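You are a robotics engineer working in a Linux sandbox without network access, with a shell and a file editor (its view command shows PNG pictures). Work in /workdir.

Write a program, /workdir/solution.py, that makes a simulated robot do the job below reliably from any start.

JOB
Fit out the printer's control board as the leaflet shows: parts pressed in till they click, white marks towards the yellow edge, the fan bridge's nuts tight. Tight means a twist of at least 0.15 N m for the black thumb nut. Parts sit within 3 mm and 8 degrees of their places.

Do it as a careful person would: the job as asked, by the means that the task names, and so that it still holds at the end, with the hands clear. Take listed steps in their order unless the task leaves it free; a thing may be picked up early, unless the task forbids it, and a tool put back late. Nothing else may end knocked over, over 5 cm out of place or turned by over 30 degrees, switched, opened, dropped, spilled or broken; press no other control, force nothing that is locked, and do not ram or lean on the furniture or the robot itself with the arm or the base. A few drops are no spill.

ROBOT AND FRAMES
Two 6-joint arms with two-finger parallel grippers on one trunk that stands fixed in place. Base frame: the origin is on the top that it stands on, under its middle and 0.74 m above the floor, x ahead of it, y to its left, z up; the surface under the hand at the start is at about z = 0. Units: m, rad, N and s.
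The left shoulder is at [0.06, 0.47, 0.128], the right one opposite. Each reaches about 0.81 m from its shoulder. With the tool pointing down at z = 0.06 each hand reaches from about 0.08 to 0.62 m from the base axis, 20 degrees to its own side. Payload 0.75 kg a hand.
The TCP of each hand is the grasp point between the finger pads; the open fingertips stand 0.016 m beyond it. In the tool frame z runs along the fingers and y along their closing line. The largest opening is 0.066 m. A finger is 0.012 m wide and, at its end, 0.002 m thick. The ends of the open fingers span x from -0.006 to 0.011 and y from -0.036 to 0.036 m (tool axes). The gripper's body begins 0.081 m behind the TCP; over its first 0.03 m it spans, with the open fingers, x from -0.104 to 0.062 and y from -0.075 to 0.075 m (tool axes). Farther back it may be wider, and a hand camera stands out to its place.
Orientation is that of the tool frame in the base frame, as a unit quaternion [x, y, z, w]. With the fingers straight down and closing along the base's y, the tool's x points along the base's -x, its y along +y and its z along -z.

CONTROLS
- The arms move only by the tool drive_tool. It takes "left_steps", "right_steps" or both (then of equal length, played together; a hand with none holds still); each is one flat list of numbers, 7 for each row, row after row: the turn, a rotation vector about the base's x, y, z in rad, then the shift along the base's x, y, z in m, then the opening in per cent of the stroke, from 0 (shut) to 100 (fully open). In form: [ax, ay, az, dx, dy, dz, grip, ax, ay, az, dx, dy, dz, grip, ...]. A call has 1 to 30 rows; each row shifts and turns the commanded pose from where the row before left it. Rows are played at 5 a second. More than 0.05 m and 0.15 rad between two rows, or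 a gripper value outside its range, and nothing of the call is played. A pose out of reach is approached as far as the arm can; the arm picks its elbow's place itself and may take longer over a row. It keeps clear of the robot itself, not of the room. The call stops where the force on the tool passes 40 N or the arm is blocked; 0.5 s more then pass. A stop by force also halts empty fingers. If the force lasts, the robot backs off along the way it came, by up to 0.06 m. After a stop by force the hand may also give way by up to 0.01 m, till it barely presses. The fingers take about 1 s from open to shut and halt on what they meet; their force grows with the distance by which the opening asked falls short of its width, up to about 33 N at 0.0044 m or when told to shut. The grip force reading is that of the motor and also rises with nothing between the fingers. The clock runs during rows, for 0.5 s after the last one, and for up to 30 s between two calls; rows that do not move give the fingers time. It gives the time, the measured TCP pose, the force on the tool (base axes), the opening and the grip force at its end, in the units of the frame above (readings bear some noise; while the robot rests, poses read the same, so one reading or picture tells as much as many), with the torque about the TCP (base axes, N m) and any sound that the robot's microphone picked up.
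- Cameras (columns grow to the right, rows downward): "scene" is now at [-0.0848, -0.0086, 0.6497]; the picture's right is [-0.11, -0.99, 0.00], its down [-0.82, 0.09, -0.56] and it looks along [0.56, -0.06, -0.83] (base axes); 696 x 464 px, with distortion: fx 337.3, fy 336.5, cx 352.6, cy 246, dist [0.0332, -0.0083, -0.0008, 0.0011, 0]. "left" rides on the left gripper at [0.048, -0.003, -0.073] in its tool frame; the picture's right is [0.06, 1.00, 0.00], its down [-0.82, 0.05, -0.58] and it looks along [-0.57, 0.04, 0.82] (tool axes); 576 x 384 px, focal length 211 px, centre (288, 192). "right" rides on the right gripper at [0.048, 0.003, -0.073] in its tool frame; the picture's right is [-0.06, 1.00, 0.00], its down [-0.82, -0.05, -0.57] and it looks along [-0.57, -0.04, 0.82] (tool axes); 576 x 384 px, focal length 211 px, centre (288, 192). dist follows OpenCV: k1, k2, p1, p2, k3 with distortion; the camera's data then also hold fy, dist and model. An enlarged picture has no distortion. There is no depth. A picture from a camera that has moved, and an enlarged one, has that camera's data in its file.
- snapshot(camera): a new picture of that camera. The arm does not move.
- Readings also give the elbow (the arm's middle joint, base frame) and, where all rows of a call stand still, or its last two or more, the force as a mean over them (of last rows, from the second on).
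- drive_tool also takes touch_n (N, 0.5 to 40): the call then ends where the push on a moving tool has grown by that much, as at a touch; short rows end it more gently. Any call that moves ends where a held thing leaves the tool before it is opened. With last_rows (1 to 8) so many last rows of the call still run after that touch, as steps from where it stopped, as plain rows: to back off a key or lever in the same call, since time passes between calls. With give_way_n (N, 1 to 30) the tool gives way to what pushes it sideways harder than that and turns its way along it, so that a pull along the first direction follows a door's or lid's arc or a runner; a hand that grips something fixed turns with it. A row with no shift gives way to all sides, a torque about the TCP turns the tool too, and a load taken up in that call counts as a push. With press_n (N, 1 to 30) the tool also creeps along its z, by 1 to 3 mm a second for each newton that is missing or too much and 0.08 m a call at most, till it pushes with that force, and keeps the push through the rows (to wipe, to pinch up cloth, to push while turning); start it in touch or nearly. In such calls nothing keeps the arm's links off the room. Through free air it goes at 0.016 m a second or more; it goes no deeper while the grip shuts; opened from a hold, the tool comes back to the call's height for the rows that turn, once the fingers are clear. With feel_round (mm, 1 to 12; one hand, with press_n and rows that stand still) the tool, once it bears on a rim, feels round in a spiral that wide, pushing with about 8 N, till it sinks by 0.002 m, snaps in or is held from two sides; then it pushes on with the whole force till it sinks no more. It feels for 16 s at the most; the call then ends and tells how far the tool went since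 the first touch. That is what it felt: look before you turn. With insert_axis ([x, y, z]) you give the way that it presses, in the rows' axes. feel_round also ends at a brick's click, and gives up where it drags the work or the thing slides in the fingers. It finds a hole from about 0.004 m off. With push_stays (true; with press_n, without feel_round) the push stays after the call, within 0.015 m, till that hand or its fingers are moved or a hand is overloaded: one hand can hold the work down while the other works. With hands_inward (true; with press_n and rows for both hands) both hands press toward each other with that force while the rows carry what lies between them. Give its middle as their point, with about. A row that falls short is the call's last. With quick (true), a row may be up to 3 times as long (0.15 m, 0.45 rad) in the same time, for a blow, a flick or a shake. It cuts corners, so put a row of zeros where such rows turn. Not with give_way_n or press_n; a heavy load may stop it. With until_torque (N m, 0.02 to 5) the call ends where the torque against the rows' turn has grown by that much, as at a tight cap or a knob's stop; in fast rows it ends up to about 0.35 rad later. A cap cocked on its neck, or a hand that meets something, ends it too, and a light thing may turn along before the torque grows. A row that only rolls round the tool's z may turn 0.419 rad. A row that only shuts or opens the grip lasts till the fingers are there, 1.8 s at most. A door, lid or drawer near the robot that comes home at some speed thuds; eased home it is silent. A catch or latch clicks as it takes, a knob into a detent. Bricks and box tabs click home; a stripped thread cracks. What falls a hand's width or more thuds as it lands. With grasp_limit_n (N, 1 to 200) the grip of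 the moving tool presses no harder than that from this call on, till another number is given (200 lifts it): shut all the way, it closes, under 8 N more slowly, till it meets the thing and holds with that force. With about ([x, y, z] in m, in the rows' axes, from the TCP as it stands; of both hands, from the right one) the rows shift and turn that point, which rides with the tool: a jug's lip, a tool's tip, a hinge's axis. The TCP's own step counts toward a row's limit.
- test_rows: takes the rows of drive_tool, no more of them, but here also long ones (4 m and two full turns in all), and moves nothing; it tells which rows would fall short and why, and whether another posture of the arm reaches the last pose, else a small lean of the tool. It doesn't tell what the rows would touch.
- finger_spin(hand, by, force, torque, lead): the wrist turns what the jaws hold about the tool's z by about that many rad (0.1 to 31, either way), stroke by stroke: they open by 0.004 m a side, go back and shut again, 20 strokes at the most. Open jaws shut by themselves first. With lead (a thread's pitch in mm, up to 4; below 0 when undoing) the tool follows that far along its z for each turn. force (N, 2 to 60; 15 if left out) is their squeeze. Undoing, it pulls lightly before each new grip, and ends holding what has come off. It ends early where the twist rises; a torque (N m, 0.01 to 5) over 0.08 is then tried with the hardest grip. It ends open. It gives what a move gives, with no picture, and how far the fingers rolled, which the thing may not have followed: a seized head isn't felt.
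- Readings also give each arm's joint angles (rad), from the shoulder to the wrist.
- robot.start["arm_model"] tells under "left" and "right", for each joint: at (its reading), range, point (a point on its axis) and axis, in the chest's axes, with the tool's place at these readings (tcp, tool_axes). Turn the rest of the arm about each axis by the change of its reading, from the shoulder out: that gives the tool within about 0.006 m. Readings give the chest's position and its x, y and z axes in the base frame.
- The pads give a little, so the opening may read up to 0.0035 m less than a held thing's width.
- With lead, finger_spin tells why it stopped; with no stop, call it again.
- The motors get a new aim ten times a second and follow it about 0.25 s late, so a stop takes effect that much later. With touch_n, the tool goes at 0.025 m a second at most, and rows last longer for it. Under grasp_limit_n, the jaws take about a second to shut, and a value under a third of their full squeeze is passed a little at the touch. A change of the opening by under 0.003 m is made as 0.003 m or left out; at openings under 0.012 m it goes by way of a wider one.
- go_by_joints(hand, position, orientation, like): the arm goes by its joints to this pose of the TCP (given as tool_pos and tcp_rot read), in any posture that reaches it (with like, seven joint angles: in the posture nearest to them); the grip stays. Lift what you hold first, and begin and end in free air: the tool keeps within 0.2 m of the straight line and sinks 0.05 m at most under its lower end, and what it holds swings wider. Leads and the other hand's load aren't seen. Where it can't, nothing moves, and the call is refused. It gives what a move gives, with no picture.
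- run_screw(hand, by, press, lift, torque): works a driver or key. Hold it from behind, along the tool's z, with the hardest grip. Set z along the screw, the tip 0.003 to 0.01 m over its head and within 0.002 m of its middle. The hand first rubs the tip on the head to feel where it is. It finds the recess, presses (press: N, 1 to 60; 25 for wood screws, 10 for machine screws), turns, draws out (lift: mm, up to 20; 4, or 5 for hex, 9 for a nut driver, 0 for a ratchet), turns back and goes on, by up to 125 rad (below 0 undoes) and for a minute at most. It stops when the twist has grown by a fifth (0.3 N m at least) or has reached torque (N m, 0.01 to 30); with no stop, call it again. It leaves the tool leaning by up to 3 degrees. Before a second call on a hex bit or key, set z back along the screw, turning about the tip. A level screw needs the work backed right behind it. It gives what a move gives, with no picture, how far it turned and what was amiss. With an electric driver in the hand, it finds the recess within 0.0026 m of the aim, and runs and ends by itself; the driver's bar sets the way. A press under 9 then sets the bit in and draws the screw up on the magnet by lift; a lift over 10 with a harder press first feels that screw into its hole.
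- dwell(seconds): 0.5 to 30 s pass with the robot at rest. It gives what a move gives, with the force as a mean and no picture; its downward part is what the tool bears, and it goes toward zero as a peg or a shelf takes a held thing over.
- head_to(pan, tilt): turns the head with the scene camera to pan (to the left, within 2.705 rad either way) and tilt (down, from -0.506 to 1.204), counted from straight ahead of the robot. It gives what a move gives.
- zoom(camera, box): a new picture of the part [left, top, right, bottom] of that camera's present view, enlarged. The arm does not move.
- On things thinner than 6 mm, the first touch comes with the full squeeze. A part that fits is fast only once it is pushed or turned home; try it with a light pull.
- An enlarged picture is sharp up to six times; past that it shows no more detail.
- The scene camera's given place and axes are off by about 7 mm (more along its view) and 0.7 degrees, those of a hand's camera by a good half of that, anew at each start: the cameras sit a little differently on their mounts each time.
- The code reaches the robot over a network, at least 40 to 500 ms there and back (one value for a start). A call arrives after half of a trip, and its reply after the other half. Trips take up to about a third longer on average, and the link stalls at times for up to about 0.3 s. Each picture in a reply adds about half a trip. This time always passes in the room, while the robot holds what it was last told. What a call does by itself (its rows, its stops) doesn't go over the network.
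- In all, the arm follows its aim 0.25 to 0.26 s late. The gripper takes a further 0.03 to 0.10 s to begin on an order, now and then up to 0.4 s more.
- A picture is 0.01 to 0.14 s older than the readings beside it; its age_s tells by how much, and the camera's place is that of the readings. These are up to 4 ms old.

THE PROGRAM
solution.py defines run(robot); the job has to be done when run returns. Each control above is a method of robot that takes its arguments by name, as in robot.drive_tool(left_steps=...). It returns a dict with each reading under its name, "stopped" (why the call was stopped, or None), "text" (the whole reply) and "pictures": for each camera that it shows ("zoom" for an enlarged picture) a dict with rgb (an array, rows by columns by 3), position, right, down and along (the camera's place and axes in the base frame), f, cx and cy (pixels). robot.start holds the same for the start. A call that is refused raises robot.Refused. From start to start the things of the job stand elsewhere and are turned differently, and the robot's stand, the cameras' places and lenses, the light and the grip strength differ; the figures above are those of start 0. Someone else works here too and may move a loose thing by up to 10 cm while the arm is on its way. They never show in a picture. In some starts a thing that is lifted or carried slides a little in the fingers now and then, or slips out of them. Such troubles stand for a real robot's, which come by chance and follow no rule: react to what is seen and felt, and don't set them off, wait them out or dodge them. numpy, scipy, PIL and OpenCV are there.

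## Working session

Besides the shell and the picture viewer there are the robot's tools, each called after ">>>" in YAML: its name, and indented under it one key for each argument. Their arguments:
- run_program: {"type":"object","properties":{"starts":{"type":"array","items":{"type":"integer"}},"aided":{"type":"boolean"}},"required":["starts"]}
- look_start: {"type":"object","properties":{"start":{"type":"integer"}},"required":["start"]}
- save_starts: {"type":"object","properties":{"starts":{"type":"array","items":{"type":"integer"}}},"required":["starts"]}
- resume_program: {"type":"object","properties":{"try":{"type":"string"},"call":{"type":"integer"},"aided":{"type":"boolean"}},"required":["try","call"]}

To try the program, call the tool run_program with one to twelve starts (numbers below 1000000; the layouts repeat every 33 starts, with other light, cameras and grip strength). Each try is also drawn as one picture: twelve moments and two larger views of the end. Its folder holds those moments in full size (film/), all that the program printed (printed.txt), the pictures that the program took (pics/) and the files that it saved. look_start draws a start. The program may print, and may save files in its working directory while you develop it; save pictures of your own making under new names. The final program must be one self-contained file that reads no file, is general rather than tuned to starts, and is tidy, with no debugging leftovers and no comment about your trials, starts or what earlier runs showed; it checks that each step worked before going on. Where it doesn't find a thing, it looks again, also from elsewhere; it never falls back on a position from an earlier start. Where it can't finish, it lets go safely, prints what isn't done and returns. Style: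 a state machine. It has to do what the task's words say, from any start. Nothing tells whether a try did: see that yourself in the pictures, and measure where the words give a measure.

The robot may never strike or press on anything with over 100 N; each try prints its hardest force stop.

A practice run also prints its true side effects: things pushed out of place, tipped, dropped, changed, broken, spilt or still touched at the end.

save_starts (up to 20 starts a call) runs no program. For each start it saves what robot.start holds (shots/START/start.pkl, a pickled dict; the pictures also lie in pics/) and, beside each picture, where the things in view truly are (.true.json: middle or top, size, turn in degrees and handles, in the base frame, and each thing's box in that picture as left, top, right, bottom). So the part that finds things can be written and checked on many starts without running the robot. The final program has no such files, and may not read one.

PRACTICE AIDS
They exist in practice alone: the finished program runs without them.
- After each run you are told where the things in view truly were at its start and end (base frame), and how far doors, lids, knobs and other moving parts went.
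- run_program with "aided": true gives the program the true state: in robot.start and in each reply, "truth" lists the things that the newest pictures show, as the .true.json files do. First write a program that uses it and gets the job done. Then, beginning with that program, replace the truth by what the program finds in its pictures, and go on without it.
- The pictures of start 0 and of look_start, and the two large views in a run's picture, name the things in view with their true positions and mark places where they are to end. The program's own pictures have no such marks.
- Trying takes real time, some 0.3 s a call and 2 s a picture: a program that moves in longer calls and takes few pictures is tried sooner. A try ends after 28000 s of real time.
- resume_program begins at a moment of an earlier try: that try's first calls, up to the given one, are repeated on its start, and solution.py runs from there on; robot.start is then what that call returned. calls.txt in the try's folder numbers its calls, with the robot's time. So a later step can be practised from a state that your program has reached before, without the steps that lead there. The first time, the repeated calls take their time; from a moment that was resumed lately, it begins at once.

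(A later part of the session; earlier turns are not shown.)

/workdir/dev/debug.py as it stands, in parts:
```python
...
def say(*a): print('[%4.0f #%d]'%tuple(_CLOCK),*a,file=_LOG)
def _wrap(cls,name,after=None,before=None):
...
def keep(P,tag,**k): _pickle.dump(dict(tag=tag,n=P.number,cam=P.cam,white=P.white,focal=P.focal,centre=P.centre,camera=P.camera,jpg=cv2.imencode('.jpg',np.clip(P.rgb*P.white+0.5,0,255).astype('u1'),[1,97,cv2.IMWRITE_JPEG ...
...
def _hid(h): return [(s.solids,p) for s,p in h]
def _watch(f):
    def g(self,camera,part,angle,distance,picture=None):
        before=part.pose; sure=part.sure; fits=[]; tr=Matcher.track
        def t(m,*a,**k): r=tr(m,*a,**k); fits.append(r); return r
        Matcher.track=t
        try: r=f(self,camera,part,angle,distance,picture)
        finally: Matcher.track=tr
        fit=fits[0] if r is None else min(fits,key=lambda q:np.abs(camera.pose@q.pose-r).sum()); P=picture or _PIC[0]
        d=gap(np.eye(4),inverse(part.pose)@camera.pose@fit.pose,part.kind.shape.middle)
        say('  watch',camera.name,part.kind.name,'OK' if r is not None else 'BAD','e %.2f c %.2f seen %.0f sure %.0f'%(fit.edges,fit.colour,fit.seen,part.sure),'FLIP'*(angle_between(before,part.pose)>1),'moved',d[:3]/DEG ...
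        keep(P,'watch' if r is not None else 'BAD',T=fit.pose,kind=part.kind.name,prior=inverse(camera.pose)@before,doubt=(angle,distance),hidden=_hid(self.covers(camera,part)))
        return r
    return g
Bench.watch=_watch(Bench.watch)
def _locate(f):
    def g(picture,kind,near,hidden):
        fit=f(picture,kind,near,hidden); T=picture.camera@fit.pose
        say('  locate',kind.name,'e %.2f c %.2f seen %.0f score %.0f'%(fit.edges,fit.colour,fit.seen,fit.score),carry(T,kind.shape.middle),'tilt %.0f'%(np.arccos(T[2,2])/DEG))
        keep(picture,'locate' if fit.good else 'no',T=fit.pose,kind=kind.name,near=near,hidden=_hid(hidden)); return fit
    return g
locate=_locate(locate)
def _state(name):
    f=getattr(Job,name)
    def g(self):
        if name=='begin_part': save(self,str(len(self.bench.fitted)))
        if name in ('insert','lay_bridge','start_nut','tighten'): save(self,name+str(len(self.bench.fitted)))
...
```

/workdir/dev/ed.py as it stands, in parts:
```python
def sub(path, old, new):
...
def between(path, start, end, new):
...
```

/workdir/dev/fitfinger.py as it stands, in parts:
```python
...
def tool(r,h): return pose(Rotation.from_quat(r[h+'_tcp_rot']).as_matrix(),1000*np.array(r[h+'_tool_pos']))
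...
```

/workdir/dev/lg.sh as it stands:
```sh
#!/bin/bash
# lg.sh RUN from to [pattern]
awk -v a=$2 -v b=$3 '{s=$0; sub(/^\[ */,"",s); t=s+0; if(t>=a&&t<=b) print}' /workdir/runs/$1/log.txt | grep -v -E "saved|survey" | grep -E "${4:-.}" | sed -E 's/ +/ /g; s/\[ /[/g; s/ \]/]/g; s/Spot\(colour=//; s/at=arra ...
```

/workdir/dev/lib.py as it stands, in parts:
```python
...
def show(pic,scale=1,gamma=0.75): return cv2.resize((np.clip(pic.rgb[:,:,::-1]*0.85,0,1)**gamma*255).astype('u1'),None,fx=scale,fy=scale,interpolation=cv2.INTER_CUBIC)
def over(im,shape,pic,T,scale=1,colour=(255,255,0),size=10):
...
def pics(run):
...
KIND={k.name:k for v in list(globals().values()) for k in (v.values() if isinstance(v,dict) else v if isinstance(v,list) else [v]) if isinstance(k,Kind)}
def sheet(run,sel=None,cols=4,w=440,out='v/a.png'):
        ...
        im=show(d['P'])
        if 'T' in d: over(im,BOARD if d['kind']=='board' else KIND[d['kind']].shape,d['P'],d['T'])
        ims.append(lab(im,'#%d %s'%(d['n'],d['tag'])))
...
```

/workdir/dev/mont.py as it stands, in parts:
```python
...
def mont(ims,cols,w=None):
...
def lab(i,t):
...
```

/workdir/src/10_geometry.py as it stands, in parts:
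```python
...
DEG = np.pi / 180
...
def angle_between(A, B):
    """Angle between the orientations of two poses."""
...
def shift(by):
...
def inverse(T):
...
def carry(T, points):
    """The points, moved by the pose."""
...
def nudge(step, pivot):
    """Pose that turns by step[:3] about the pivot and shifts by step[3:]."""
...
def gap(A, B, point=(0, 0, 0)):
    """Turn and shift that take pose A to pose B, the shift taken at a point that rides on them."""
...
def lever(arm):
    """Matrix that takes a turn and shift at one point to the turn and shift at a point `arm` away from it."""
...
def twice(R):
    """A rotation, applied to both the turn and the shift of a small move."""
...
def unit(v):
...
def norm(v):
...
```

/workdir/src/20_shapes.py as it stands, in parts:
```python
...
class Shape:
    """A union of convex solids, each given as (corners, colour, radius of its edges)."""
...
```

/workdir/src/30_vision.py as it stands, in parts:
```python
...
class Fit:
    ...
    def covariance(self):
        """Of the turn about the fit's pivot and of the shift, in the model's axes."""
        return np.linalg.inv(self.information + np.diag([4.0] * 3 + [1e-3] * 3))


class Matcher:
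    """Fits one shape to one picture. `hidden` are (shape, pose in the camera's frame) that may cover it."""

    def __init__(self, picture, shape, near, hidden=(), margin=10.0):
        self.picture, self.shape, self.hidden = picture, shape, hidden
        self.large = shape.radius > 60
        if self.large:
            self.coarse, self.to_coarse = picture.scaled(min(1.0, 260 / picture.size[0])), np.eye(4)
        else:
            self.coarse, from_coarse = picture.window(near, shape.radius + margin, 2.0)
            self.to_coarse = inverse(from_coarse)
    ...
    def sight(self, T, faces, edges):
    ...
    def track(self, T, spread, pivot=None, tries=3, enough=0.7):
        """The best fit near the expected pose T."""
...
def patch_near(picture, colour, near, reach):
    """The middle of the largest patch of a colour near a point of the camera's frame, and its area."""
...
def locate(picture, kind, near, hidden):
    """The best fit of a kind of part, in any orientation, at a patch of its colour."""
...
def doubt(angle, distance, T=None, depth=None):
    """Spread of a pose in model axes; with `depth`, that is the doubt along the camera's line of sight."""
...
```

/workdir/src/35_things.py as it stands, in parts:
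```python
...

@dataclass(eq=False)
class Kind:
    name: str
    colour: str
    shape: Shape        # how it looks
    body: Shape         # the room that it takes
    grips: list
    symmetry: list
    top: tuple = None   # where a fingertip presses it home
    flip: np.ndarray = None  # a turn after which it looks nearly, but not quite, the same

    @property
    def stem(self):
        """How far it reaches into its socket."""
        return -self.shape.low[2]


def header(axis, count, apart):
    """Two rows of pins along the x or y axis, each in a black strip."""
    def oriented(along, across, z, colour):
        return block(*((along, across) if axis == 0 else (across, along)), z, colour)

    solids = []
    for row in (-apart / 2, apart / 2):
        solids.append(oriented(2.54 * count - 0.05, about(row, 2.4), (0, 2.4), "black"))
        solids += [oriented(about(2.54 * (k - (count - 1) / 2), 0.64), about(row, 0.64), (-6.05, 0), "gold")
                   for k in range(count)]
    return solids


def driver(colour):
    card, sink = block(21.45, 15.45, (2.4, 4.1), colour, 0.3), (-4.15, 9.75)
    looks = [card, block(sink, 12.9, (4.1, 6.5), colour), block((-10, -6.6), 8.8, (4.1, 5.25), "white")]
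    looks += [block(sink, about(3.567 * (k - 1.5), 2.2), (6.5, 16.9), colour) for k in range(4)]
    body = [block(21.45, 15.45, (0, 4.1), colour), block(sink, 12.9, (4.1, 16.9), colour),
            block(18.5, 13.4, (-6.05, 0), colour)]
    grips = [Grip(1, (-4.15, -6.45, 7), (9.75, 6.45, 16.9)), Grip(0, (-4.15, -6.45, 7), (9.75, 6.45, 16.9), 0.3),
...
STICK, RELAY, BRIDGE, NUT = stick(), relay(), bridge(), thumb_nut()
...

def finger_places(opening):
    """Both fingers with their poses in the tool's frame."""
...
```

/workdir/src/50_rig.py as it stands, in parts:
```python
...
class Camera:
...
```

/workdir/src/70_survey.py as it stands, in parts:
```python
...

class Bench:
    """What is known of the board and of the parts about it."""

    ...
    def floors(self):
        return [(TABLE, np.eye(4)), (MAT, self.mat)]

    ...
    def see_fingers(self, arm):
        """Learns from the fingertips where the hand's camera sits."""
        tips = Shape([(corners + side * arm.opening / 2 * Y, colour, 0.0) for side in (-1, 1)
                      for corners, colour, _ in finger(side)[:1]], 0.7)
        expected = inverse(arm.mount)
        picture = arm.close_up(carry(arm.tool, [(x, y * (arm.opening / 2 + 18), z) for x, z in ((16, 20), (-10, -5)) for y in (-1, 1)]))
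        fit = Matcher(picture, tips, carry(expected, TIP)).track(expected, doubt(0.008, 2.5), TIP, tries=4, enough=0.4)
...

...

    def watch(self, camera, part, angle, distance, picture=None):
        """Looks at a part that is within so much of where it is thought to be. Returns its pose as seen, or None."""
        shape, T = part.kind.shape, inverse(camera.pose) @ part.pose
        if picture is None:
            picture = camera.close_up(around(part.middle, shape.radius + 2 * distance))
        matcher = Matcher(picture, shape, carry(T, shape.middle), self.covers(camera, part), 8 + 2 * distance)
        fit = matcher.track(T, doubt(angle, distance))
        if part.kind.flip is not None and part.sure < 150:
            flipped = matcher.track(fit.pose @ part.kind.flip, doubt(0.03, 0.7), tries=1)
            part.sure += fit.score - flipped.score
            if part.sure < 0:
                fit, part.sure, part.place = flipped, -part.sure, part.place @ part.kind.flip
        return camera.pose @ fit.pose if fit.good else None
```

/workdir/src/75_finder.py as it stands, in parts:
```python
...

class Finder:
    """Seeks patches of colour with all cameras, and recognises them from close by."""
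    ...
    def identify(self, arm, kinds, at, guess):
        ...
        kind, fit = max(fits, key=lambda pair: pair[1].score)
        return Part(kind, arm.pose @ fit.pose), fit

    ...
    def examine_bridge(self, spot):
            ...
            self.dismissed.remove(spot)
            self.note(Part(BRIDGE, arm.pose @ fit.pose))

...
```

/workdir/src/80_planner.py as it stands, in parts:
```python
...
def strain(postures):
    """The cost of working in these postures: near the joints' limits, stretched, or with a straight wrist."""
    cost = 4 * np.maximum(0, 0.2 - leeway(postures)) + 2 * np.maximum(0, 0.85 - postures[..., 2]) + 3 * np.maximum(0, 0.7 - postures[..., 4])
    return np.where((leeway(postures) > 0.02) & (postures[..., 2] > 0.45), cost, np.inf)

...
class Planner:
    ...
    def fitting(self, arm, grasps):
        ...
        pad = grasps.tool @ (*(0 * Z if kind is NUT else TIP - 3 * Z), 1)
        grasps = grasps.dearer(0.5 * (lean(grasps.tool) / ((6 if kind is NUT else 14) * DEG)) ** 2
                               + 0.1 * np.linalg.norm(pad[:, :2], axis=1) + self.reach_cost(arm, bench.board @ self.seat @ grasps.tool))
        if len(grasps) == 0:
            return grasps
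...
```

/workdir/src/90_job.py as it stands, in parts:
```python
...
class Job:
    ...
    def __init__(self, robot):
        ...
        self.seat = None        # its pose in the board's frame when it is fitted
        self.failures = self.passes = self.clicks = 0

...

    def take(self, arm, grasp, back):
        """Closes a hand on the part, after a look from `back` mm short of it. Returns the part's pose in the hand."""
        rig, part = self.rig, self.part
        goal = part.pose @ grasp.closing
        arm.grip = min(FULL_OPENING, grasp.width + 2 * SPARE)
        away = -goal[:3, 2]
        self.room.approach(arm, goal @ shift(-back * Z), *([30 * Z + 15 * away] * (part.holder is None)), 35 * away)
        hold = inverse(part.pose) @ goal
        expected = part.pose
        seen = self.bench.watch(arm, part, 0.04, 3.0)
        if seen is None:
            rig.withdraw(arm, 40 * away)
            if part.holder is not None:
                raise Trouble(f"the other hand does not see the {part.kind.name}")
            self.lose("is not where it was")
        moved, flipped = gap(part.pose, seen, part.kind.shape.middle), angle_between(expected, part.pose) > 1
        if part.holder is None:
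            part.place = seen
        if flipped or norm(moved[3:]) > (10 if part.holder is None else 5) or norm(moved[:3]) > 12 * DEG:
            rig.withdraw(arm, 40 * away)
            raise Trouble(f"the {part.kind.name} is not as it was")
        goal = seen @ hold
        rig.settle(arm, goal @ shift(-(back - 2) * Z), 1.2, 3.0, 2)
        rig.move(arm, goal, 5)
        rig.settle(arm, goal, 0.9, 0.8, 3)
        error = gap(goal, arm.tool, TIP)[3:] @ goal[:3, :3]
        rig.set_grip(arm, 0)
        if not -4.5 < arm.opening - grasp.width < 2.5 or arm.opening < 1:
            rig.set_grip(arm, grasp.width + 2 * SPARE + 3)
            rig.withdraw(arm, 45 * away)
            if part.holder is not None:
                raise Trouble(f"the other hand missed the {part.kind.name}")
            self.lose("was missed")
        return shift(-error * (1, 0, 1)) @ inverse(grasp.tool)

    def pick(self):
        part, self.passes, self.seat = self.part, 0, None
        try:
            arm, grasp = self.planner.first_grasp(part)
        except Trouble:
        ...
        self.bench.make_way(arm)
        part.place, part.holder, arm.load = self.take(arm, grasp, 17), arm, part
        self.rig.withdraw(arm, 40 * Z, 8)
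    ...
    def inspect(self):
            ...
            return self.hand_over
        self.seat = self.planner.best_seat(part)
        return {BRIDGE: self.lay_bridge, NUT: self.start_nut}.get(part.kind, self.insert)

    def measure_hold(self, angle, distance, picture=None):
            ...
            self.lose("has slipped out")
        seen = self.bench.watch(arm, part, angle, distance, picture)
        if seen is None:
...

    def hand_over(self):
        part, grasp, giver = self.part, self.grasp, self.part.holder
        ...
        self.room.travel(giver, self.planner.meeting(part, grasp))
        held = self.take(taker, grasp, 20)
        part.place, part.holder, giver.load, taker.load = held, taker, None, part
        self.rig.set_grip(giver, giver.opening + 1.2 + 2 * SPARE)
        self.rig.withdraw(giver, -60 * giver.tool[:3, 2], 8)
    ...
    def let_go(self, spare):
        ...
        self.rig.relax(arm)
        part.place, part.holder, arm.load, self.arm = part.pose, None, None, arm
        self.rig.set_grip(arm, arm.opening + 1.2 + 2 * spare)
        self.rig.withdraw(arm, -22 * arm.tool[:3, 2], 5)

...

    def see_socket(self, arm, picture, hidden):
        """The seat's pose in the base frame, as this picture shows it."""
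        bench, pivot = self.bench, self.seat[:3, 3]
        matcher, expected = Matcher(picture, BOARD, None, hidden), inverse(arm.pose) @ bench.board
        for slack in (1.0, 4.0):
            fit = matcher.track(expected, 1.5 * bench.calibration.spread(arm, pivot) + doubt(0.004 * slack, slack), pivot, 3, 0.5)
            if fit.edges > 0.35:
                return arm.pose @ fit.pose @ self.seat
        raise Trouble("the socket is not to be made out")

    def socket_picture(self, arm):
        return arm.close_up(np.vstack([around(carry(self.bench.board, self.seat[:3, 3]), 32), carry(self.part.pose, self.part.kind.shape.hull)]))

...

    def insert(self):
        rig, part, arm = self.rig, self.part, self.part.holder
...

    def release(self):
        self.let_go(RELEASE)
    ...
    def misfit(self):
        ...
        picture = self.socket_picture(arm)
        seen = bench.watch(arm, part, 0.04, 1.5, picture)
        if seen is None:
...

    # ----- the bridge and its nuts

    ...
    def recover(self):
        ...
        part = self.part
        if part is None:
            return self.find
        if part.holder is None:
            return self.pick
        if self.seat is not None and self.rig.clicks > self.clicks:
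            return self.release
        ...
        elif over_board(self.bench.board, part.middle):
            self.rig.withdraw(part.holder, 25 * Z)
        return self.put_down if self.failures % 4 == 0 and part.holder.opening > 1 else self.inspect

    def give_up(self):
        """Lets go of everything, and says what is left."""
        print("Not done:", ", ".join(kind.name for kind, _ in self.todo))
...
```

```bash
cd /workdir; for s in 4 1 2; do echo == $s; W=150 dev/lg.sh 027_start$s 0 1000 "STATE insert|sight|push|snap|sits|STATE press" | sed -E 's/board off \[[^]]*\] \[[^]]*\]//' | head -42; done
```

```text
== 4
[169 #87] STATE insert blue driver cpu 11
[184 #92] sight e 0.57 seen 536  => turn [0.68 -0.53 0.02] end [0.06 1.67 10.55]
[191 #97] push 4 F [-0.38 -2.4 5.36] turn [0.63 0.4 -0.6] end [0.98 -0.33 -0.42] open 11.8
[191 #98] sight e 0.58 seen 548  => turn [0.61 0.52 -0.37] end [0.56 -0.32 -0.49]
[193 #99] push 10 F [3.52 2.16 13.22] turn [1.6 2.28 -1.05] end [-0.39 -0.75 -2.31] open 11.8
[194 #100] reply drive_tool None heard: snap
[194 #100] push 16 F [8.07 9.85 19.28] turn [2.85 4.72 -1.91] end [-1.5 -1.02 -5.38] open 11.8
[199 #104] sits [2.78 2.26 -0.69] [-0.19 -0.18 0.55]
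[236 #124] STATE insert processor cpu 15
[244 #127] sight e 0.86 seen 496  => turn [0.32 -0.8 -0.] end [1.25 1.23 5.3]
[252 #133] push 4 F [4.03 -7.57 11.59] turn [-0.14 -0.34 0.12] end [-0.01 0.28 -1.19] open 42.5
[252 #134] sight e 0.82 seen 442  => turn [0.32 -0.2 0.06] end [-0.01 0.49 -1.14]
[254 #135] push 10 F [1.59 -2.88 12.56] turn [0.32 -0.32 0.05] end [-0.16 0.41 -2.15] open 42.5
[255 #136] reply drive_tool None heard: snap
[255 #136] push 16 F [3.75 -6.33 18.48] turn [0.32 -0.43 0.05] end [-0.21 0.28 -5.76] open 42.5
[260 #140] sits [0.03 -0.17 -0.] [-0.15 0.43 0.66]
[279 #152] STATE insert wireless module cpu 16
[288 #155] sight e 0.93 seen 400  => turn [0.63 0.3 0.38] end [-1.87 0.94 4.79]
[292 #158] push 4 F [-0.11 -1.16 5.75] turn [0.47 -0.62 -0.31] end [-0.3 0.71 -1.39] open 19.2
[292 #159] sight e 0.92 seen 373  => turn [0.5 -0.6 -0.22] end [0.06 0.75 -1.59]
[294 #160] push 10 F [0.87 -4.26 12.06] turn [1.16 -1.46 -0.51] end [-0.33 1.24 -3.06] open 19.2
[296 #161] push 16 F [5.33 -12.49 18.02] turn [2.05 -3.12 -1.19] end [-0.43 1. -3.94] open 19.2
[297 #162] reply drive_tool None heard: snap
[297 #162] push 22 F [6.16 -14.37 24.47] turn [2.95 -4.26 -1.61] end [-0.12 1.58 -6.2] open 19.4
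[302 #166] sits [3.05 -4.82 -0.8] [0.07 0.78 0.23]
== 1
[162 #97] STATE insert gold driver cpu 12
[174 #101] sight e 0.85 seen 511  => turn [-0.59 1.24 0.] end [-2.64 -1.81 3.76]
[178 #104] push 4 F [1.94 3.6 7.39] turn [0.47 -0.47 -0.08] end [0.03 -0.13 -2.11] open 11.8
[178 #105] sight e 0.86 seen 531  => turn [0.66 -0.02 0.18] end [-0.2 0.01 -1.95]
[180 #106] push 10 F [2.39 4.03 12.14] turn [0.55 -0.03 0.29] end [-0.51 -0.15 -2.85] open 11.8
[181 #107] reply drive_tool None heard: snap
[181 #107] push 16 F [3.83 6.87 17.52] turn [0.55 -0.15 0.39] end [-0.66 -0.21 -6.16] open 11.8
[185 #111] sits [1.58 0.35 0.14] [-0.76 0.15 0.72]
[230 #137] STATE insert red fuse cpu 15
[250 #143] sight e 0.83 seen 449  => turn [-0.22 -0.09 -0.4] end [-0.83 -0.34 7.71]
[254 #146] push 4 F [0.55 0.4 8.94] turn [-0.22 -0.09 -0.27] end [0.47 -0.07 -0.69] open 3.8
[254 #147] sight e 0.79 seen 406  => turn [-0.04 -0.1 -0.35] end [0.46 0.2 -0.51]
[256 #148] reply drive_tool None heard: snap
[256 #148] push 10 F [2.01 -2.36 14.84] turn [0.19 0.48 -0.47] end [0.44 0.17 -4.88] open 3.8
[259 #152] sits [0.47 0.59 -1.34] [0.37 -0.14 2.07]
[319 #184] STATE insert blue fuse cpu 19
[330 #188] sight e 0.87 seen 636  => turn [0.34 0.5 -0.24] end [-0.47 1.85 3.68]
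[338 #196] push 4 F [-0.64 -2.2 12.53] turn [0.01 0.03 0.24] end [-0.41 -0.33 -0.9] open 3.8
[338 #197] sight e 0.89 seen 632  => turn [-0.03 0.35 0.15] end [-0.33 -0.32 -0.94]
[340 #198] reply drive_tool None heard: snap
[340 #198] push 10 F [-0.12 -2.64 16.64] turn [0.2 0.12 0.16] end [-0.51 0.01 -4.84] open 3.8
[344 #202] sits [0.4 0.27 0.28] [-0.52 -0.28 2.01]
== 2
[127 #77] STATE insert relay cpu 8
[142 #81] sight e 0.89 seen 530  => turn [0.6 0.77 -0.13] end [-1.81 0.94 3.97]
[150 #88] push 4 F [3.44 5.33 6.09] turn [0.29 0.28 0.05] end [-0.59 -0.27 -2.89] open 14.8
[150 #89] sight e 0.88 seen 541  => turn [0.91 0.2 -0.06] end [-0.44 -0.41 -3.23]
[151 #90] push 10 F [4.99 6.91 13.87] turn [1.24 0.21 -0.2] end [-0.56 -0.6 -5.33] open 14.8
[153 #91] push 16 F [5.63 8.18 18.8] turn [1.82 0.14 -0.33] end [-0.83 -0.42 -6.12] open 14.8
[154 #92] reply drive_tool None heard: snap
[154 #92] push 22 F [7.74 11.27 22.56] turn [1.9 0.23 -0.39] end [-0.89 -0.58 -9.92] open 14.8
[158 #96] sits [2.75 -0.31 -0.17] [-0.46 -0.66 -1.7]
[195 #119] STATE insert green terminal block cpu 10
[211 #129] STATE insert green terminal block cpu 11
[219 #138] STATE insert green terminal block cpu 12
[222 #142] sight e 0.90 seen 750  => turn [-0.66 0.02 -0.45] end [-0.65 0.73 8.55]
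[230 #149] push 4 F [0.69 -1.15 1.93] turn [0.26 0.03 -0.43] end [-0.16 -0. -5.95] open 14.0
[230 #151] sight e 0.90 seen 714  => turn [1.39 -2.08 0.17] end [-0.32 0.59 -4.59]
[232 #152] reply drive_tool None heard: snap
[232 #152] push 10 F [1.65 -3.84 15.44] turn [1.4 -2.43 0.29] end [0.37 0.49 -7.72] open 14.0
[236 #156] sits [0.91 0.14 0.59] [-0.32 0.17 1.06]
[279 #181] STATE insert relay cpu 14
[290 #185] sight e 0.69 seen 770  => turn [0.47 0.05 -0.18] end [-0.08 0.08 7.13]
[295 #189] push 4 F [0.69 0.54 1.73] turn [-0.17 0.03 -0.15] end [-1.34 0.49 -3.38] open 14.8
[295 #190] sight e 0.70 seen 751  => turn [-0.17 0.06 0.37] end [-1.3 0.82 -3.67]
[297 #191] push 10 F [2.75 2.77 10.66] turn [-0.09 -0.02 0.71] end [-0.05 0.97 -6.08] open 14.8
[298 #192] push 16 F [2.2 1.36 16.93] turn [-0.09 -0.02 0.56] end [-0.07 1.05 -8.48] open 14.8
[300 #193] reply drive_tool None heard: snap
[300 #193] push 22 F [4.9 4.87 25.21] turn [-0.09 -0.01 0.73] end [-0.27 1.12 -12.07] open 14.8
[304 #197] sits [-0.31 0.07 0.37] [0.12 1.31 -4.71]
```

```bash
cd /workdir; cat > /tmp/t2.py <<'EOF'
exec(open('/workdir/dev/lib.py').read())
ims=[]
for run in ('027_start3','027_start1','027_start2','027_start4'):
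  for d in pics(run):
    if d['tag'] not in('watch','BAD'): continue
    h=d['hidden'][:4]; c=carry(d['T'],KIND[d['kind']].shape.middle)
    k=0 if d['cam']=='right' else 2
    tips=[carry(p,TIP) for s,p in h]
    if norm(tips[k]-c)>40: continue
    if norm(tips[2-k]-c)>60 or norm((tips[2-k]+tips[3-k])/2-c)<18: continue
    P=d['P']; im=show(P,gamma=0.5)
    for s,p in h[k:k+2]: over(im,Shape(s,2),P,p)
    over(im,KIND[d['kind']].shape,P,d['T'],colour=(0,0,255))
    ims.append(lab(im,run[-6:]+' #%d'%d['n']))
print(len(ims)); cv2.imwrite('/workdir/v/a.png',mont(ims[:12],4,440))
EOF
python3 /tmp/t2.py
```

```text
13
```

View /workdir/v/a.png

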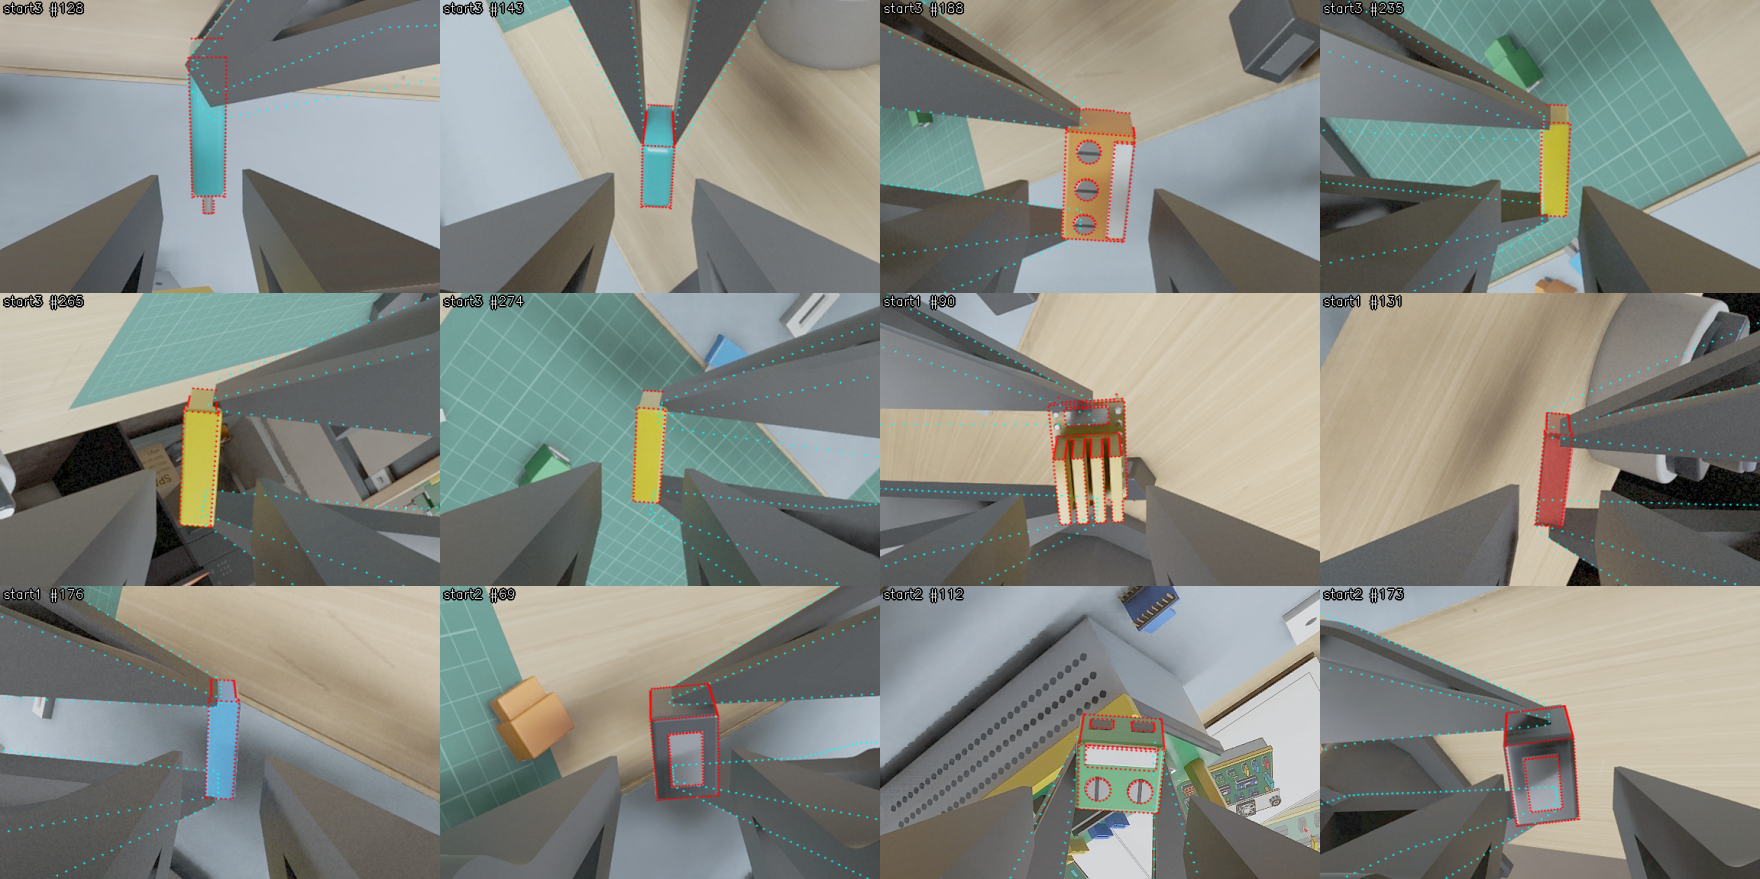

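```bash
cd /workdir; cat > /tmp/e1.py <<'EOF'
exec(open('/workdir/dev/ed.py').read())
# --- vision: weighing a fit against what was expected
sub('src/30_vision.py','''        return np.linalg.inv(self.information + np.diag([4.0] * 3 + [1e-3] * 3))

''','''        return np.linalg.inv(self.information + np.diag([4.0] * 3 + [1e-3] * 3))

    def weighed(self, expected, covariance, pivot, scale_error=0.008):
        """Weighs it against an expected pose. Returns the likeliest pose, its covariance, and the log of the odds."""
        noise = doubt(0.3 * DEG, 0.1, self.pose, scale_error * norm(self.pose[:3, 3]))
        damping = np.linalg.inv(np.eye(6) + self.information @ noise @ noise.T)
        information, hold = damping @ self.information, np.linalg.inv(covariance)
        back = gap(np.eye(4), inverse(self.pose) @ expected, pivot)
        pull, after = damping @ self.pull + hold @ back, np.linalg.inv(information + hold)
        odds = (pull @ after @ pull - back @ hold @ back - np.linalg.slogdet(np.eye(6) + covariance @ information)[1]) / 2
        return self.pose @ nudge(after @ pull, pivot), after, odds

''')
sub('src/35_things.py','''def finger_places(opening):''','''def finger_ends(opening):
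    """The wedges in which both fingers end, as one shape."""
    return Shape([(finger(side)[0][0] + side * opening / 2 * Y, "black", 0.0) for side in (-1, 1)], 0.7)


def finger_places(opening):''')
between('src/70_survey.py','@dataclass(eq=False)\nclass Part:','class Bench:','''@dataclass(eq=False)
class Part:
    kind: Kind
    place: np.ndarray       # its pose in the base frame or, while it is held, in the tool's
    covariance: np.ndarray  # of that pose, in its own axes about its middle
    holder: Arm = None
    sure: float = 0.0       # evidence that it is this way round, and not flipped

    @property
    def pose(self):
        return self.place if self.holder is None else self.holder.tool @ self.place

    @pose.setter
    def pose(self, value):
        self.place = value if self.holder is None else inverse(self.holder.tool) @ value

    @property
    def middle(self):
        return carry(self.pose, self.kind.shape.middle)

    def loosen(self, angle, distance):
        """Allows for its having moved by so much."""
        self.covariance = self.covariance + doubt(angle, distance) ** 2

    def flip(self):
        axes = twice(self.kind.flip)
        self.place, self.covariance, self.sure = self.place @ self.kind.flip, axes.T @ self.covariance @ axes, -self.sure

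    def pinch(self, arm, place):
        """An arm has taken it; the fingers have centred it and turned it into their line."""
        kept = twice(place).T @ np.diag([0, 1, 0, 1, 0, 1]) @ twice(place)
        self.place, self.covariance, self.holder, arm.load = place, kept @ self.covariance @ kept.T, arm, self
        self.loosen(2 * DEG, 0.5)


''')
sub('src/70_survey.py','return [(TABLE, np.eye(4)), (MAT, self.mat)]','return [(TABLE, self.mat @ shift(-BOARD_HEIGHT * Z)), (MAT, self.mat)]')
sub('src/70_survey.py','''        tips = Shape([(corners + side * arm.opening / 2 * Y, colour, 0.0) for side in (-1, 1)
                      for corners, colour, _ in finger(side)[:1]], 0.7)
        expected = inverse(arm.mount)
''','''        tips, expected = finger_ends(arm.opening), inverse(arm.mount)
''')
between('src/70_survey.py','    def watch(self',None,'''    def watch(self, camera, part, angle, distance, picture=None):
        """Looks at a part that may have moved by so much, and brings its pose up to date. Says whether it was seen."""
        shape = part.kind.shape
        if picture is None:
            picture = camera.close_up(around(part.middle, shape.radius + 2 * distance))
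        expected = inverse(camera.pose) @ part.pose
        matcher = Matcher(picture, shape, carry(expected, shape.middle), self.covers(camera, part), 8 + 2 * distance)
        fit = matcher.track(expected, doubt(angle, distance))
        if part.kind.flip is not None and part.sure < 150 and fit.good:
            flipped = matcher.track(fit.pose @ part.kind.flip, doubt(0.03, 0.7), tries=1)
            part.sure += fit.score - flipped.score
            if part.sure < 0:
                part.flip()
                fit, expected = flipped, expected @ part.kind.flip
        if not fit.good:
            return False
        still, moved = (fit.weighed(expected, part.covariance + doubt(share * angle, share * distance) ** 2, shape.middle)
                        for share in (0.2, 2.0))
        if moved[2] > still[2] + 2:
            seen, part.covariance, _ = moved
        elif camera is part.holder:  # a look from the same side tells nothing new of the distance
            seen, part.covariance, _ = fit.weighed(expected, part.covariance + doubt(0.2 * angle, 0.2 * distance) ** 2, shape.middle, 0.04)
        else:
            seen, part.covariance, _ = still
        part.pose = camera.pose @ seen
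        return True

    def ground(self, part):
        """Draws a loose part's pose towards what it rests on."""
        height, up = self.afloat(part.kind, part.pose, self.floors()), np.r_[0, 0, 0, part.pose[2, :3]]
        variance = up @ part.covariance @ up + 1.0
        if height ** 2 < 9 * variance:
            gain = part.covariance @ up / variance
            part.place = part.place @ nudge(-gain * height, part.kind.shape.middle)
            part.covariance = part.covariance - np.outer(gain, gain) * variance

    def compare_hands(self, part, taker):
        """Sees the other hand's fingers beside a held part, and gives the part the pose that it has for that hand."""
        giver, tips, spread = part.holder, finger_ends(taker.opening), doubt(0.012, 2.0)
        picture = giver.close_up(np.vstack([carry(taker.tool, (tips.hull + tips.hull.clip((-2, -99, 16), (8, 99, 16))) / 2),
                                            around(part.middle, part.kind.shape.radius)]))
        self.watch(giver, part, 0.05, 1.0, picture)
        seen, covariance = inverse(giver.pose) @ taker.tool, spread ** 2
        hidden = in_view(giver, giver.fingers() + [(part.kind.body, part.pose)])
        fit = Matcher(picture, tips, carry(seen, TIP), hidden).track(seen, spread, TIP, enough=0.45)
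        if fit.edges > 0.33:
            seen, covariance, _ = fit.weighed(seen, covariance, TIP, 0.02)
        held = inverse(giver.pose @ seen) @ part.pose
        carried = twice(held).T @ lever(carry(held, part.kind.shape.middle) - TIP)
        part.pose, part.covariance = taker.tool @ held, part.covariance + carried @ covariance @ carried.T
        part.loosen(0.5 * DEG, 0.3)
''')
sub('src/75_finder.py','return Part(kind, arm.pose @ fit.pose), fit','return sighted(kind, arm, fit), fit')
sub('src/75_finder.py','self.note(Part(BRIDGE, arm.pose @ fit.pose))','self.note(sighted(BRIDGE, arm, fit))')
sub('src/75_finder.py','''class Finder:''','''def sighted(kind, camera, fit):
    """A part that is known from this one fit."""
    seen, covariance, _ = fit.weighed(fit.pose, doubt(0.1, 5) ** 2, kind.shape.middle)
    return Part(kind, camera.pose @ seen, covariance + doubt(0.7 * DEG, 1.3) ** 2)


class Finder:''')
sub('src/80_planner.py','''    cost = 4 * np.maximum(0, 0.2 - leeway(postures)) + 2 * np.maximum(0, 0.85 - postures[..., 2]) + 3 * np.maximum(0, 0.7 - postures[..., 4])
''','''    cost = (4 * np.maximum(0, 0.2 - leeway(postures)) + 3 * np.maximum(0, 0.7 - postures[..., 4])
            + 1.5 * np.maximum(0, 1 - postures[..., 2]) + 10 * np.maximum(0, 0.7 - postures[..., 2]))
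''')
sub('src/80_planner.py','''        grasps = grasps.dearer(0.5 * (lean(grasps.tool) / ((6 if kind is NUT else 14) * DEG)) ** 2
                               + 0.1 * np.linalg.norm(pad[:, :2], axis=1) + self.reach_cost(arm, bench.board @ self.seat @ grasps.tool))
''','''        end_on = np.maximum(0, 20 * DEG - np.arccos(unit((grasps.tool @ arm.mount)[:, :3, 3])[:, 2])) * kind.shape.high[2] / 8
        grasps = grasps.dearer(0.5 * (lean(grasps.tool) / ((6 if kind is NUT else 13) * DEG)) ** 2 + end_on
                               + 0.1 * np.linalg.norm(pad[:, :2], axis=1) + self.reach_cost(arm, bench.board @ self.seat @ grasps.tool))
''')
between('src/90_job.py','    def take(self','    def pick(self','''    def take(self, arm, grasp, back):
        """Closes a hand on the part, after a look from `back` mm short of it."""
        rig, bench, part = self.rig, self.bench, self.part
        loose, goal = part.holder is None, part.pose @ grasp.closing
        arm.grip, away = min(FULL_OPENING, grasp.width + 2 * SPARE), -goal[:3, 2]
        self.room.approach(arm, goal @ shift(-back * Z), *([30 * Z + 15 * away] * loose), 35 * away)
        expected = part.pose
        if not loose:
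            bench.compare_hands(part, arm)
        if not bench.watch(arm, part, 0.04, 2.5):
            rig.withdraw(arm, 40 * away)
            if loose:
                self.lose("is not where it was")
            raise Trouble(f"the other hand does not see the {part.kind.name}")
        if loose:
            bench.ground(part)
        moved = gap(expected, part.pose, part.kind.shape.middle)
        if norm(moved[3:]) > (10 if loose else 7) or norm(moved[:3]) > (12 if loose else 7) * DEG:
            rig.withdraw(arm, 40 * away)
            raise Trouble(f"the {part.kind.name} is not as it was")
        rig.settle(arm, part.pose @ grasp.closing @ shift(-(back - 2) * Z), 1.2, 3.0, 2)
        rig.move(arm, part.pose @ grasp.closing, 5)
        rig.settle(arm, part.pose @ grasp.closing, 0.9, 0.8, 3)
        floor = hand_clearance(arm.tool[None], np.array([grasp.width]), SPARE, bench.floors())[0] if loose else np.inf
        if floor < 2.5 and carry(part.pose, part.kind.body.hull)[:, 2].max() - carry(arm.tool, TIP)[2] < 7:
            rig.move(arm, shift(-(max(0, floor) + 1) * Z) @ arm.tool)
        error = gap(part.pose @ grasp.closing, arm.tool, TIP)[3:] @ goal[:3, :3]
        rig.set_grip(arm, 0)
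        if not -4.5 < arm.opening - grasp.width < 2.5 or arm.opening < 1:
            rig.set_grip(arm, grasp.width + 2 * SPARE + 3)
            rig.withdraw(arm, 45 * away)
            if loose:
                self.lose("was missed")
            raise Trouble(f"the other hand missed the {part.kind.name}")
        if not loose:
            part.holder.load = None
        part.pinch(arm, shift(-error * (1, 0, 1)) @ inverse(grasp.tool))

''')
sub('src/90_job.py','part.place, part.holder, arm.load = self.take(arm, grasp, 17), arm, part','self.take(arm, grasp, 17)')
sub('src/90_job.py','''        held = self.take(taker, grasp, 20)
        part.place, part.holder, giver.load, taker.load = held, taker, None, part
''','''        self.take(taker, grasp, 20)
''')
sub('src/90_job.py','''        self.seat = self.planner.best_seat(part)
''','''        self.seat, self.clicks, self.presses = self.planner.best_seat(part), self.rig.clicks, 0
''')
sub('src/90_job.py','self.failures = self.passes = self.clicks = 0','self.failures = self.passes = self.presses = self.clicks = 0')
between('src/90_job.py','        seen = self.bench.watch(arm, part, angle, distance, picture)','    def hand_over(self','''        if self.bench.watch(arm, part, angle, distance, picture) or self.bench.watch(arm, part, 0.2, 4.0):
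            return
        if part.kind is not BRIDGE:
            picture = arm.close_up(around(carry(arm.tool, TIP), part.kind.shape.radius + 15))
            near, _ = patch_near(picture, part.kind.colour, carry(inverse(arm.mount), TIP), 30)
            fit = locate(picture, part.kind, near, self.bench.covers(arm, part))
            if fit.good:
                anew = sighted(part.kind, arm, fit)
                part.pose, part.covariance, part.sure = anew.pose, anew.covariance, 0.0
                return
        raise Trouble(f"the {part.kind.name} is not to be made out in the hand")

''')
between('src/90_job.py','    def see_socket(self','    def socket_picture','''    def see_socket(self, arm, picture, hidden):
        """The seat's pose in the base frame, as this picture shows it."""
        bench, pivot = self.bench, self.seat[:3, 3]
        matcher, expected = Matcher(picture, BOARD, None, hidden), inverse(arm.pose) @ bench.board
        for slack in (1.0, 4.0):
            fit = matcher.track(expected, 1.5 * bench.calibration.spread(arm, pivot) + doubt(0.004 * slack, slack), pivot, 3, 0.5)
            if fit.edges > 0.35:
                return arm.pose @ fit.pose @ self.seat
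        self.board_in_doubt = True
        raise Trouble("the socket is not to be made out")

''')
sub('src/90_job.py','''        self.failures = self.passes''','''        self.board_in_doubt = False
        self.failures = self.passes''')
between('src/90_job.py','    def insert(self','    def release(self','''    def hover(self, socket, height):
        """The tool's pose that holds the end of the part's stem so high over the socket's mouth."""
        return socket @ shift((self.part.kind.stem + height) * Z) @ inverse(self.part.place)

    def insert(self):
        rig, part, arm = self.rig, self.part, self.part.holder
        self.bench.make_way(arm)
        self.room.approach(arm, self.hover(self.bench.board @ self.seat, 7), 45 * Z, 25 * Z)
        for _ in range(6):
            socket = self.sight()
            end = carry(part.place, (0, 0, -part.kind.stem))
            rig.settle(arm, self.hover(socket, 2.5), 0.55, 1.5, 6, end)
            rig.move(arm, self.hover(socket, -1.5), 2)
            rig.push(arm, carry(arm.tool, end), [-4 * socket[:3, 2]] * 3)
            socket = self.sight()
            if self.push_in(socket):
                return self.release
            _, at = self.offset(socket)
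            if at[2] > -1.8:  # it stands on the socket's rim, which tells how far from the camera it is
                ray = unit(part.middle - arm.pose[:3, 3])
                part.pose = shift(ray * np.clip((at[2] + 0.4) / -(ray @ socket[:3, 2]), -2, 3)) @ part.pose
            rig.relax(arm)
            rig.withdraw(arm, (5 - min(0, at[2])) * Z, 3)
        raise Trouble(f"the {part.kind.name} does not go in")

    def push_in(self, socket):
        """Pushes harder and harder, as long as the part goes straight in. Says whether it is in."""
        rig, part, arm = self.rig, self.part, self.part.holder
        (turned, first), bias = self.offset(socket), np.zeros(3)
        if norm(first[:2]) + 10 * abs(turned[2]) > (2.6 if first[2] < -1.8 else 1.4):
            return rig.clicks > self.clicks
        for force in (9, 14, 18, 22, 25):
            sway = np.r_[-socket[:3, :3] @ (turned + bias), 0, 0, 0]
            stopped = rig.push(arm, carry(part.pose, (0, 0, 0)), [-force * socket[:3, 2]] * 3, [sway] * 3)["stopped"]
            turned, at = self.offset(socket)
            bias += 0.7 * (turned - np.clip(turned, -1 * DEG, 1 * DEG))
            if rig.clicks > self.clicks:
                return True
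            if stopped or norm((at - first)[:2]) > 2.5 or at[2] > max(-1.8, first[2] - 0.6):
                return False
        return at[2] < -2.5

''')
between('src/90_job.py','        seen = bench.watch(arm, part, 0.04, 1.5, picture)','    # ----- the bridge and its nuts','''        if not bench.watch(arm, part, 0.04, 1.5, picture):
            self.rig.withdraw(arm, 40 * Z)
            self.lose("is not at its place")
        socket = self.see_socket(arm, picture, bench.covers(arm) + in_view(arm, [(part.kind.body, part.pose)]))
        return min((gap(np.eye(4), inverse(socket) @ part.pose @ S) for S in part.kind.symmetry), key=lambda error: norm(error[:3]))

    def check(self):
        """Looks whether the part sits home; it is pressed on till it has clicked and stands straight."""
        error, clicked = self.misfit(), self.rig.clicks > self.clicks
        if norm(error[3:5]) > 2.7 or norm(error[:3]) > 14 * DEG or self.presses == 2 and not clicked and error[5] > 2:
            self.rig.withdraw(self.arm, 40 * Z)
            raise Trouble(f"the {self.part.kind.name} sits askew")
        if self.presses == 2 or clicked and (norm(error[:3]) < 4.5 * DEG or self.presses):
            self.rig.withdraw(self.arm, 30 * Z)
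            return self.end_part
        return self.press

    def press(self):
        """Presses the part home with the shut fingertips."""
        rig, part, arm = self.rig, self.part, self.arm
        top, down, clicks = carry(part.pose, part.kind.top), -self.bench.board[:3, 2], rig.clicks
        self.presses += 1
        rig.set_grip(arm, 0)
        over = shift(top - carry(arm.tool, TIP)) @ arm.tool
        rig.move(arm, shift(4 * Z) @ over, 6)
        rig.settle(arm, shift(3 * Z) @ over, 0.8, 1.5, 3)
        rig.move(arm, shift(-1 * Z) @ over, 2)
        for force in (10, 17, 23, 28)[:2 if clicks > self.clicks else None]:
            sway = np.r_[gap(arm.tool, over)[:3], 0, 0, 0]
            if rig.push(arm, carry(arm.tool, TIP), [force * down] * 4, [sway] * 4)["stopped"] or rig.clicks > clicks:
                break
        rig.relax(arm)
        rig.withdraw(arm, 20 * Z, 6)
        rig.set_grip(arm, 30)
        part.loosen(2 * DEG, 2)
        return self.check

''')
sub('src/90_job.py','''        part.place, part.holder, arm.load, self.arm = part.pose, None, None, arm
''','''        part.place, part.holder, arm.load, self.arm = part.pose, None, None, arm
        part.loosen(1.5 * DEG, 0.7)
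''')
sub('src/90_job.py','''        if part is None:
            return self.find
        if part.holder is None:
''','''        if part is None:
            return self.find
        part.loosen(3 * DEG, 2)
        if part.holder is None:
''')
sub('src/90_job.py','''            self.rig.withdraw(part.holder, 25 * Z)
''','''            self.rig.withdraw(part.holder, 25 * Z)
        if self.board_in_doubt:
            self.board_in_doubt = False
            self.bench.follow_board()
''')
# debug
between('dev/debug.py','def _watch(f):','def _locate(f):','''def _watch(f):
    def g(self,camera,part,angle,distance,picture=None):
        before=part.pose; cov=part.covariance; fits=[]; tr=Matcher.track
        def t(m,*a,**k): r=tr(m,*a,**k); fits.append(r); return r
        Matcher.track=t
        try: r=f(self,camera,part,angle,distance,picture)
        finally: Matcher.track=tr
        fit=min(fits,key=lambda q:np.abs(camera.pose@q.pose-part.pose).sum()); P=picture or _PIC[0]; flip=angle_between(before,part.pose)>2.5 and part.kind.flip is not None
        b=before@part.kind.flip if flip else before; m=part.kind.shape.middle; ray=unit(part.middle-camera.pose[:3,3]); own=ray@part.pose[:3,:3]
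        d=gap(b,part.pose if r else camera.pose@fit.pose,m); raw=gap(part.pose,camera.pose@fit.pose,m)
        say('  watch',camera.name,part.kind.name,'OK' if r else 'BAD','e %.2f c %.2f seen %.0f sure %.0f'%(fit.edges,fit.colour,fit.seen,part.sure),'FLIP'*flip,'turned %.1f side %.1f depth %.1f (raw %+.1f %.1fdeg) sd %.1f'%(norm(d[:3])/DEG,norm(d[3:]-ray*(d[3:]@ray)),d[3:]@ray,raw[3:]@ray,norm(raw[:3])/DEG,np.sqrt(own@part.covariance[3:,3:]@own)))
        keep(P,'watch' if r else 'BAD',T=inverse(camera.pose)@part.pose if r else fit.pose,kind=part.kind.name,prior=inverse(camera.pose)@before,cov=cov,doubt=(angle,distance),hidden=_hid(self.covers(camera,part)))
        return r
    return g
Bench.watch=_watch(Bench.watch)
def _ground(f):
    def g(self,part):
        h=self.afloat(part.kind,part.pose,self.floors()); f(self,part); say('  afloat %.1f -> %.1f'%(h,self.afloat(part.kind,part.pose,self.floors())))
    return g
Bench.ground=_ground(Bench.ground)
def _compared(r,s,part,taker):
    fit,m=_LAST; E=inverse(part.holder.pose)@taker.tool; d=gap(np.eye(4),inverse(E)@fit.pose,TIP)
    say('  hands e %.2f seen %.0f'%(fit.edges,fit.seen),d[:3]/DEG,d[3:],'sd',np.sqrt(np.diag(fit.covariance))[3:]); keep(m.picture,'hands',T=fit.pose,prior=E,opening=taker.opening,kind='hand',hidden=_hid(m.hidden))
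_wrap(Bench,'compare_hands',_compared)
''')
sub('dev/lib.py',"BOARD if d['kind']=='board' else KIND","BOARD if d['kind']=='board' else finger_ends(d['opening']) if d['kind']=='hand' else KIND")
EOF
python3 /tmp/e1.py && python3 dev/build.py debug x6 && python3 -c "import solution"; python3 - <<'EOF'
exec(open('/workdir/dev/lib.py').read())
L=pics('014_start0'); print([(k,d['tag']) for k,d in enumerate(L)][:40])
EOF
```

```text
2715 lines
[(0, 'scene'), (1, 'stick'), (2, 'stick'), (3, 'stick'), (4, 'stick'), (5, 'stick'), (6, 'nut'), (7, 'nut'), (8, 'nut'), (9, 'nut'), (10, 'nut'), (11, 'nut'), (12, 'nut'), (13, 'nut'), (14, 'holders'), (15, 'holders'), (16, 'holders'), (17, 'post'), (18, 'post'), (19, 'supply'), (20, 'supply'), (21, 'bridge'), (22, 'bridge'), (23, 'bridge'), (24, 'bridge'), (25, 'bridge'), (26, 'bridge'), (27, 'bridge'), (28, 'sticksocket'), (29, 'sticksocket')]
```

```bash
cd /workdir; cat > /tmp/t3.py <<'EOF'
exec(open('/workdir/dev/lib.py').read())
L=pics('014_start0')
cv2.imwrite('/workdir/v/a.png',mont([lab(show(L[k]['P']),str(k)) for k in (7,9,11,17,18,21,23,25,27)],3,560))
EOF
python3 /tmp/t3.py
```

```text
(no output)
```

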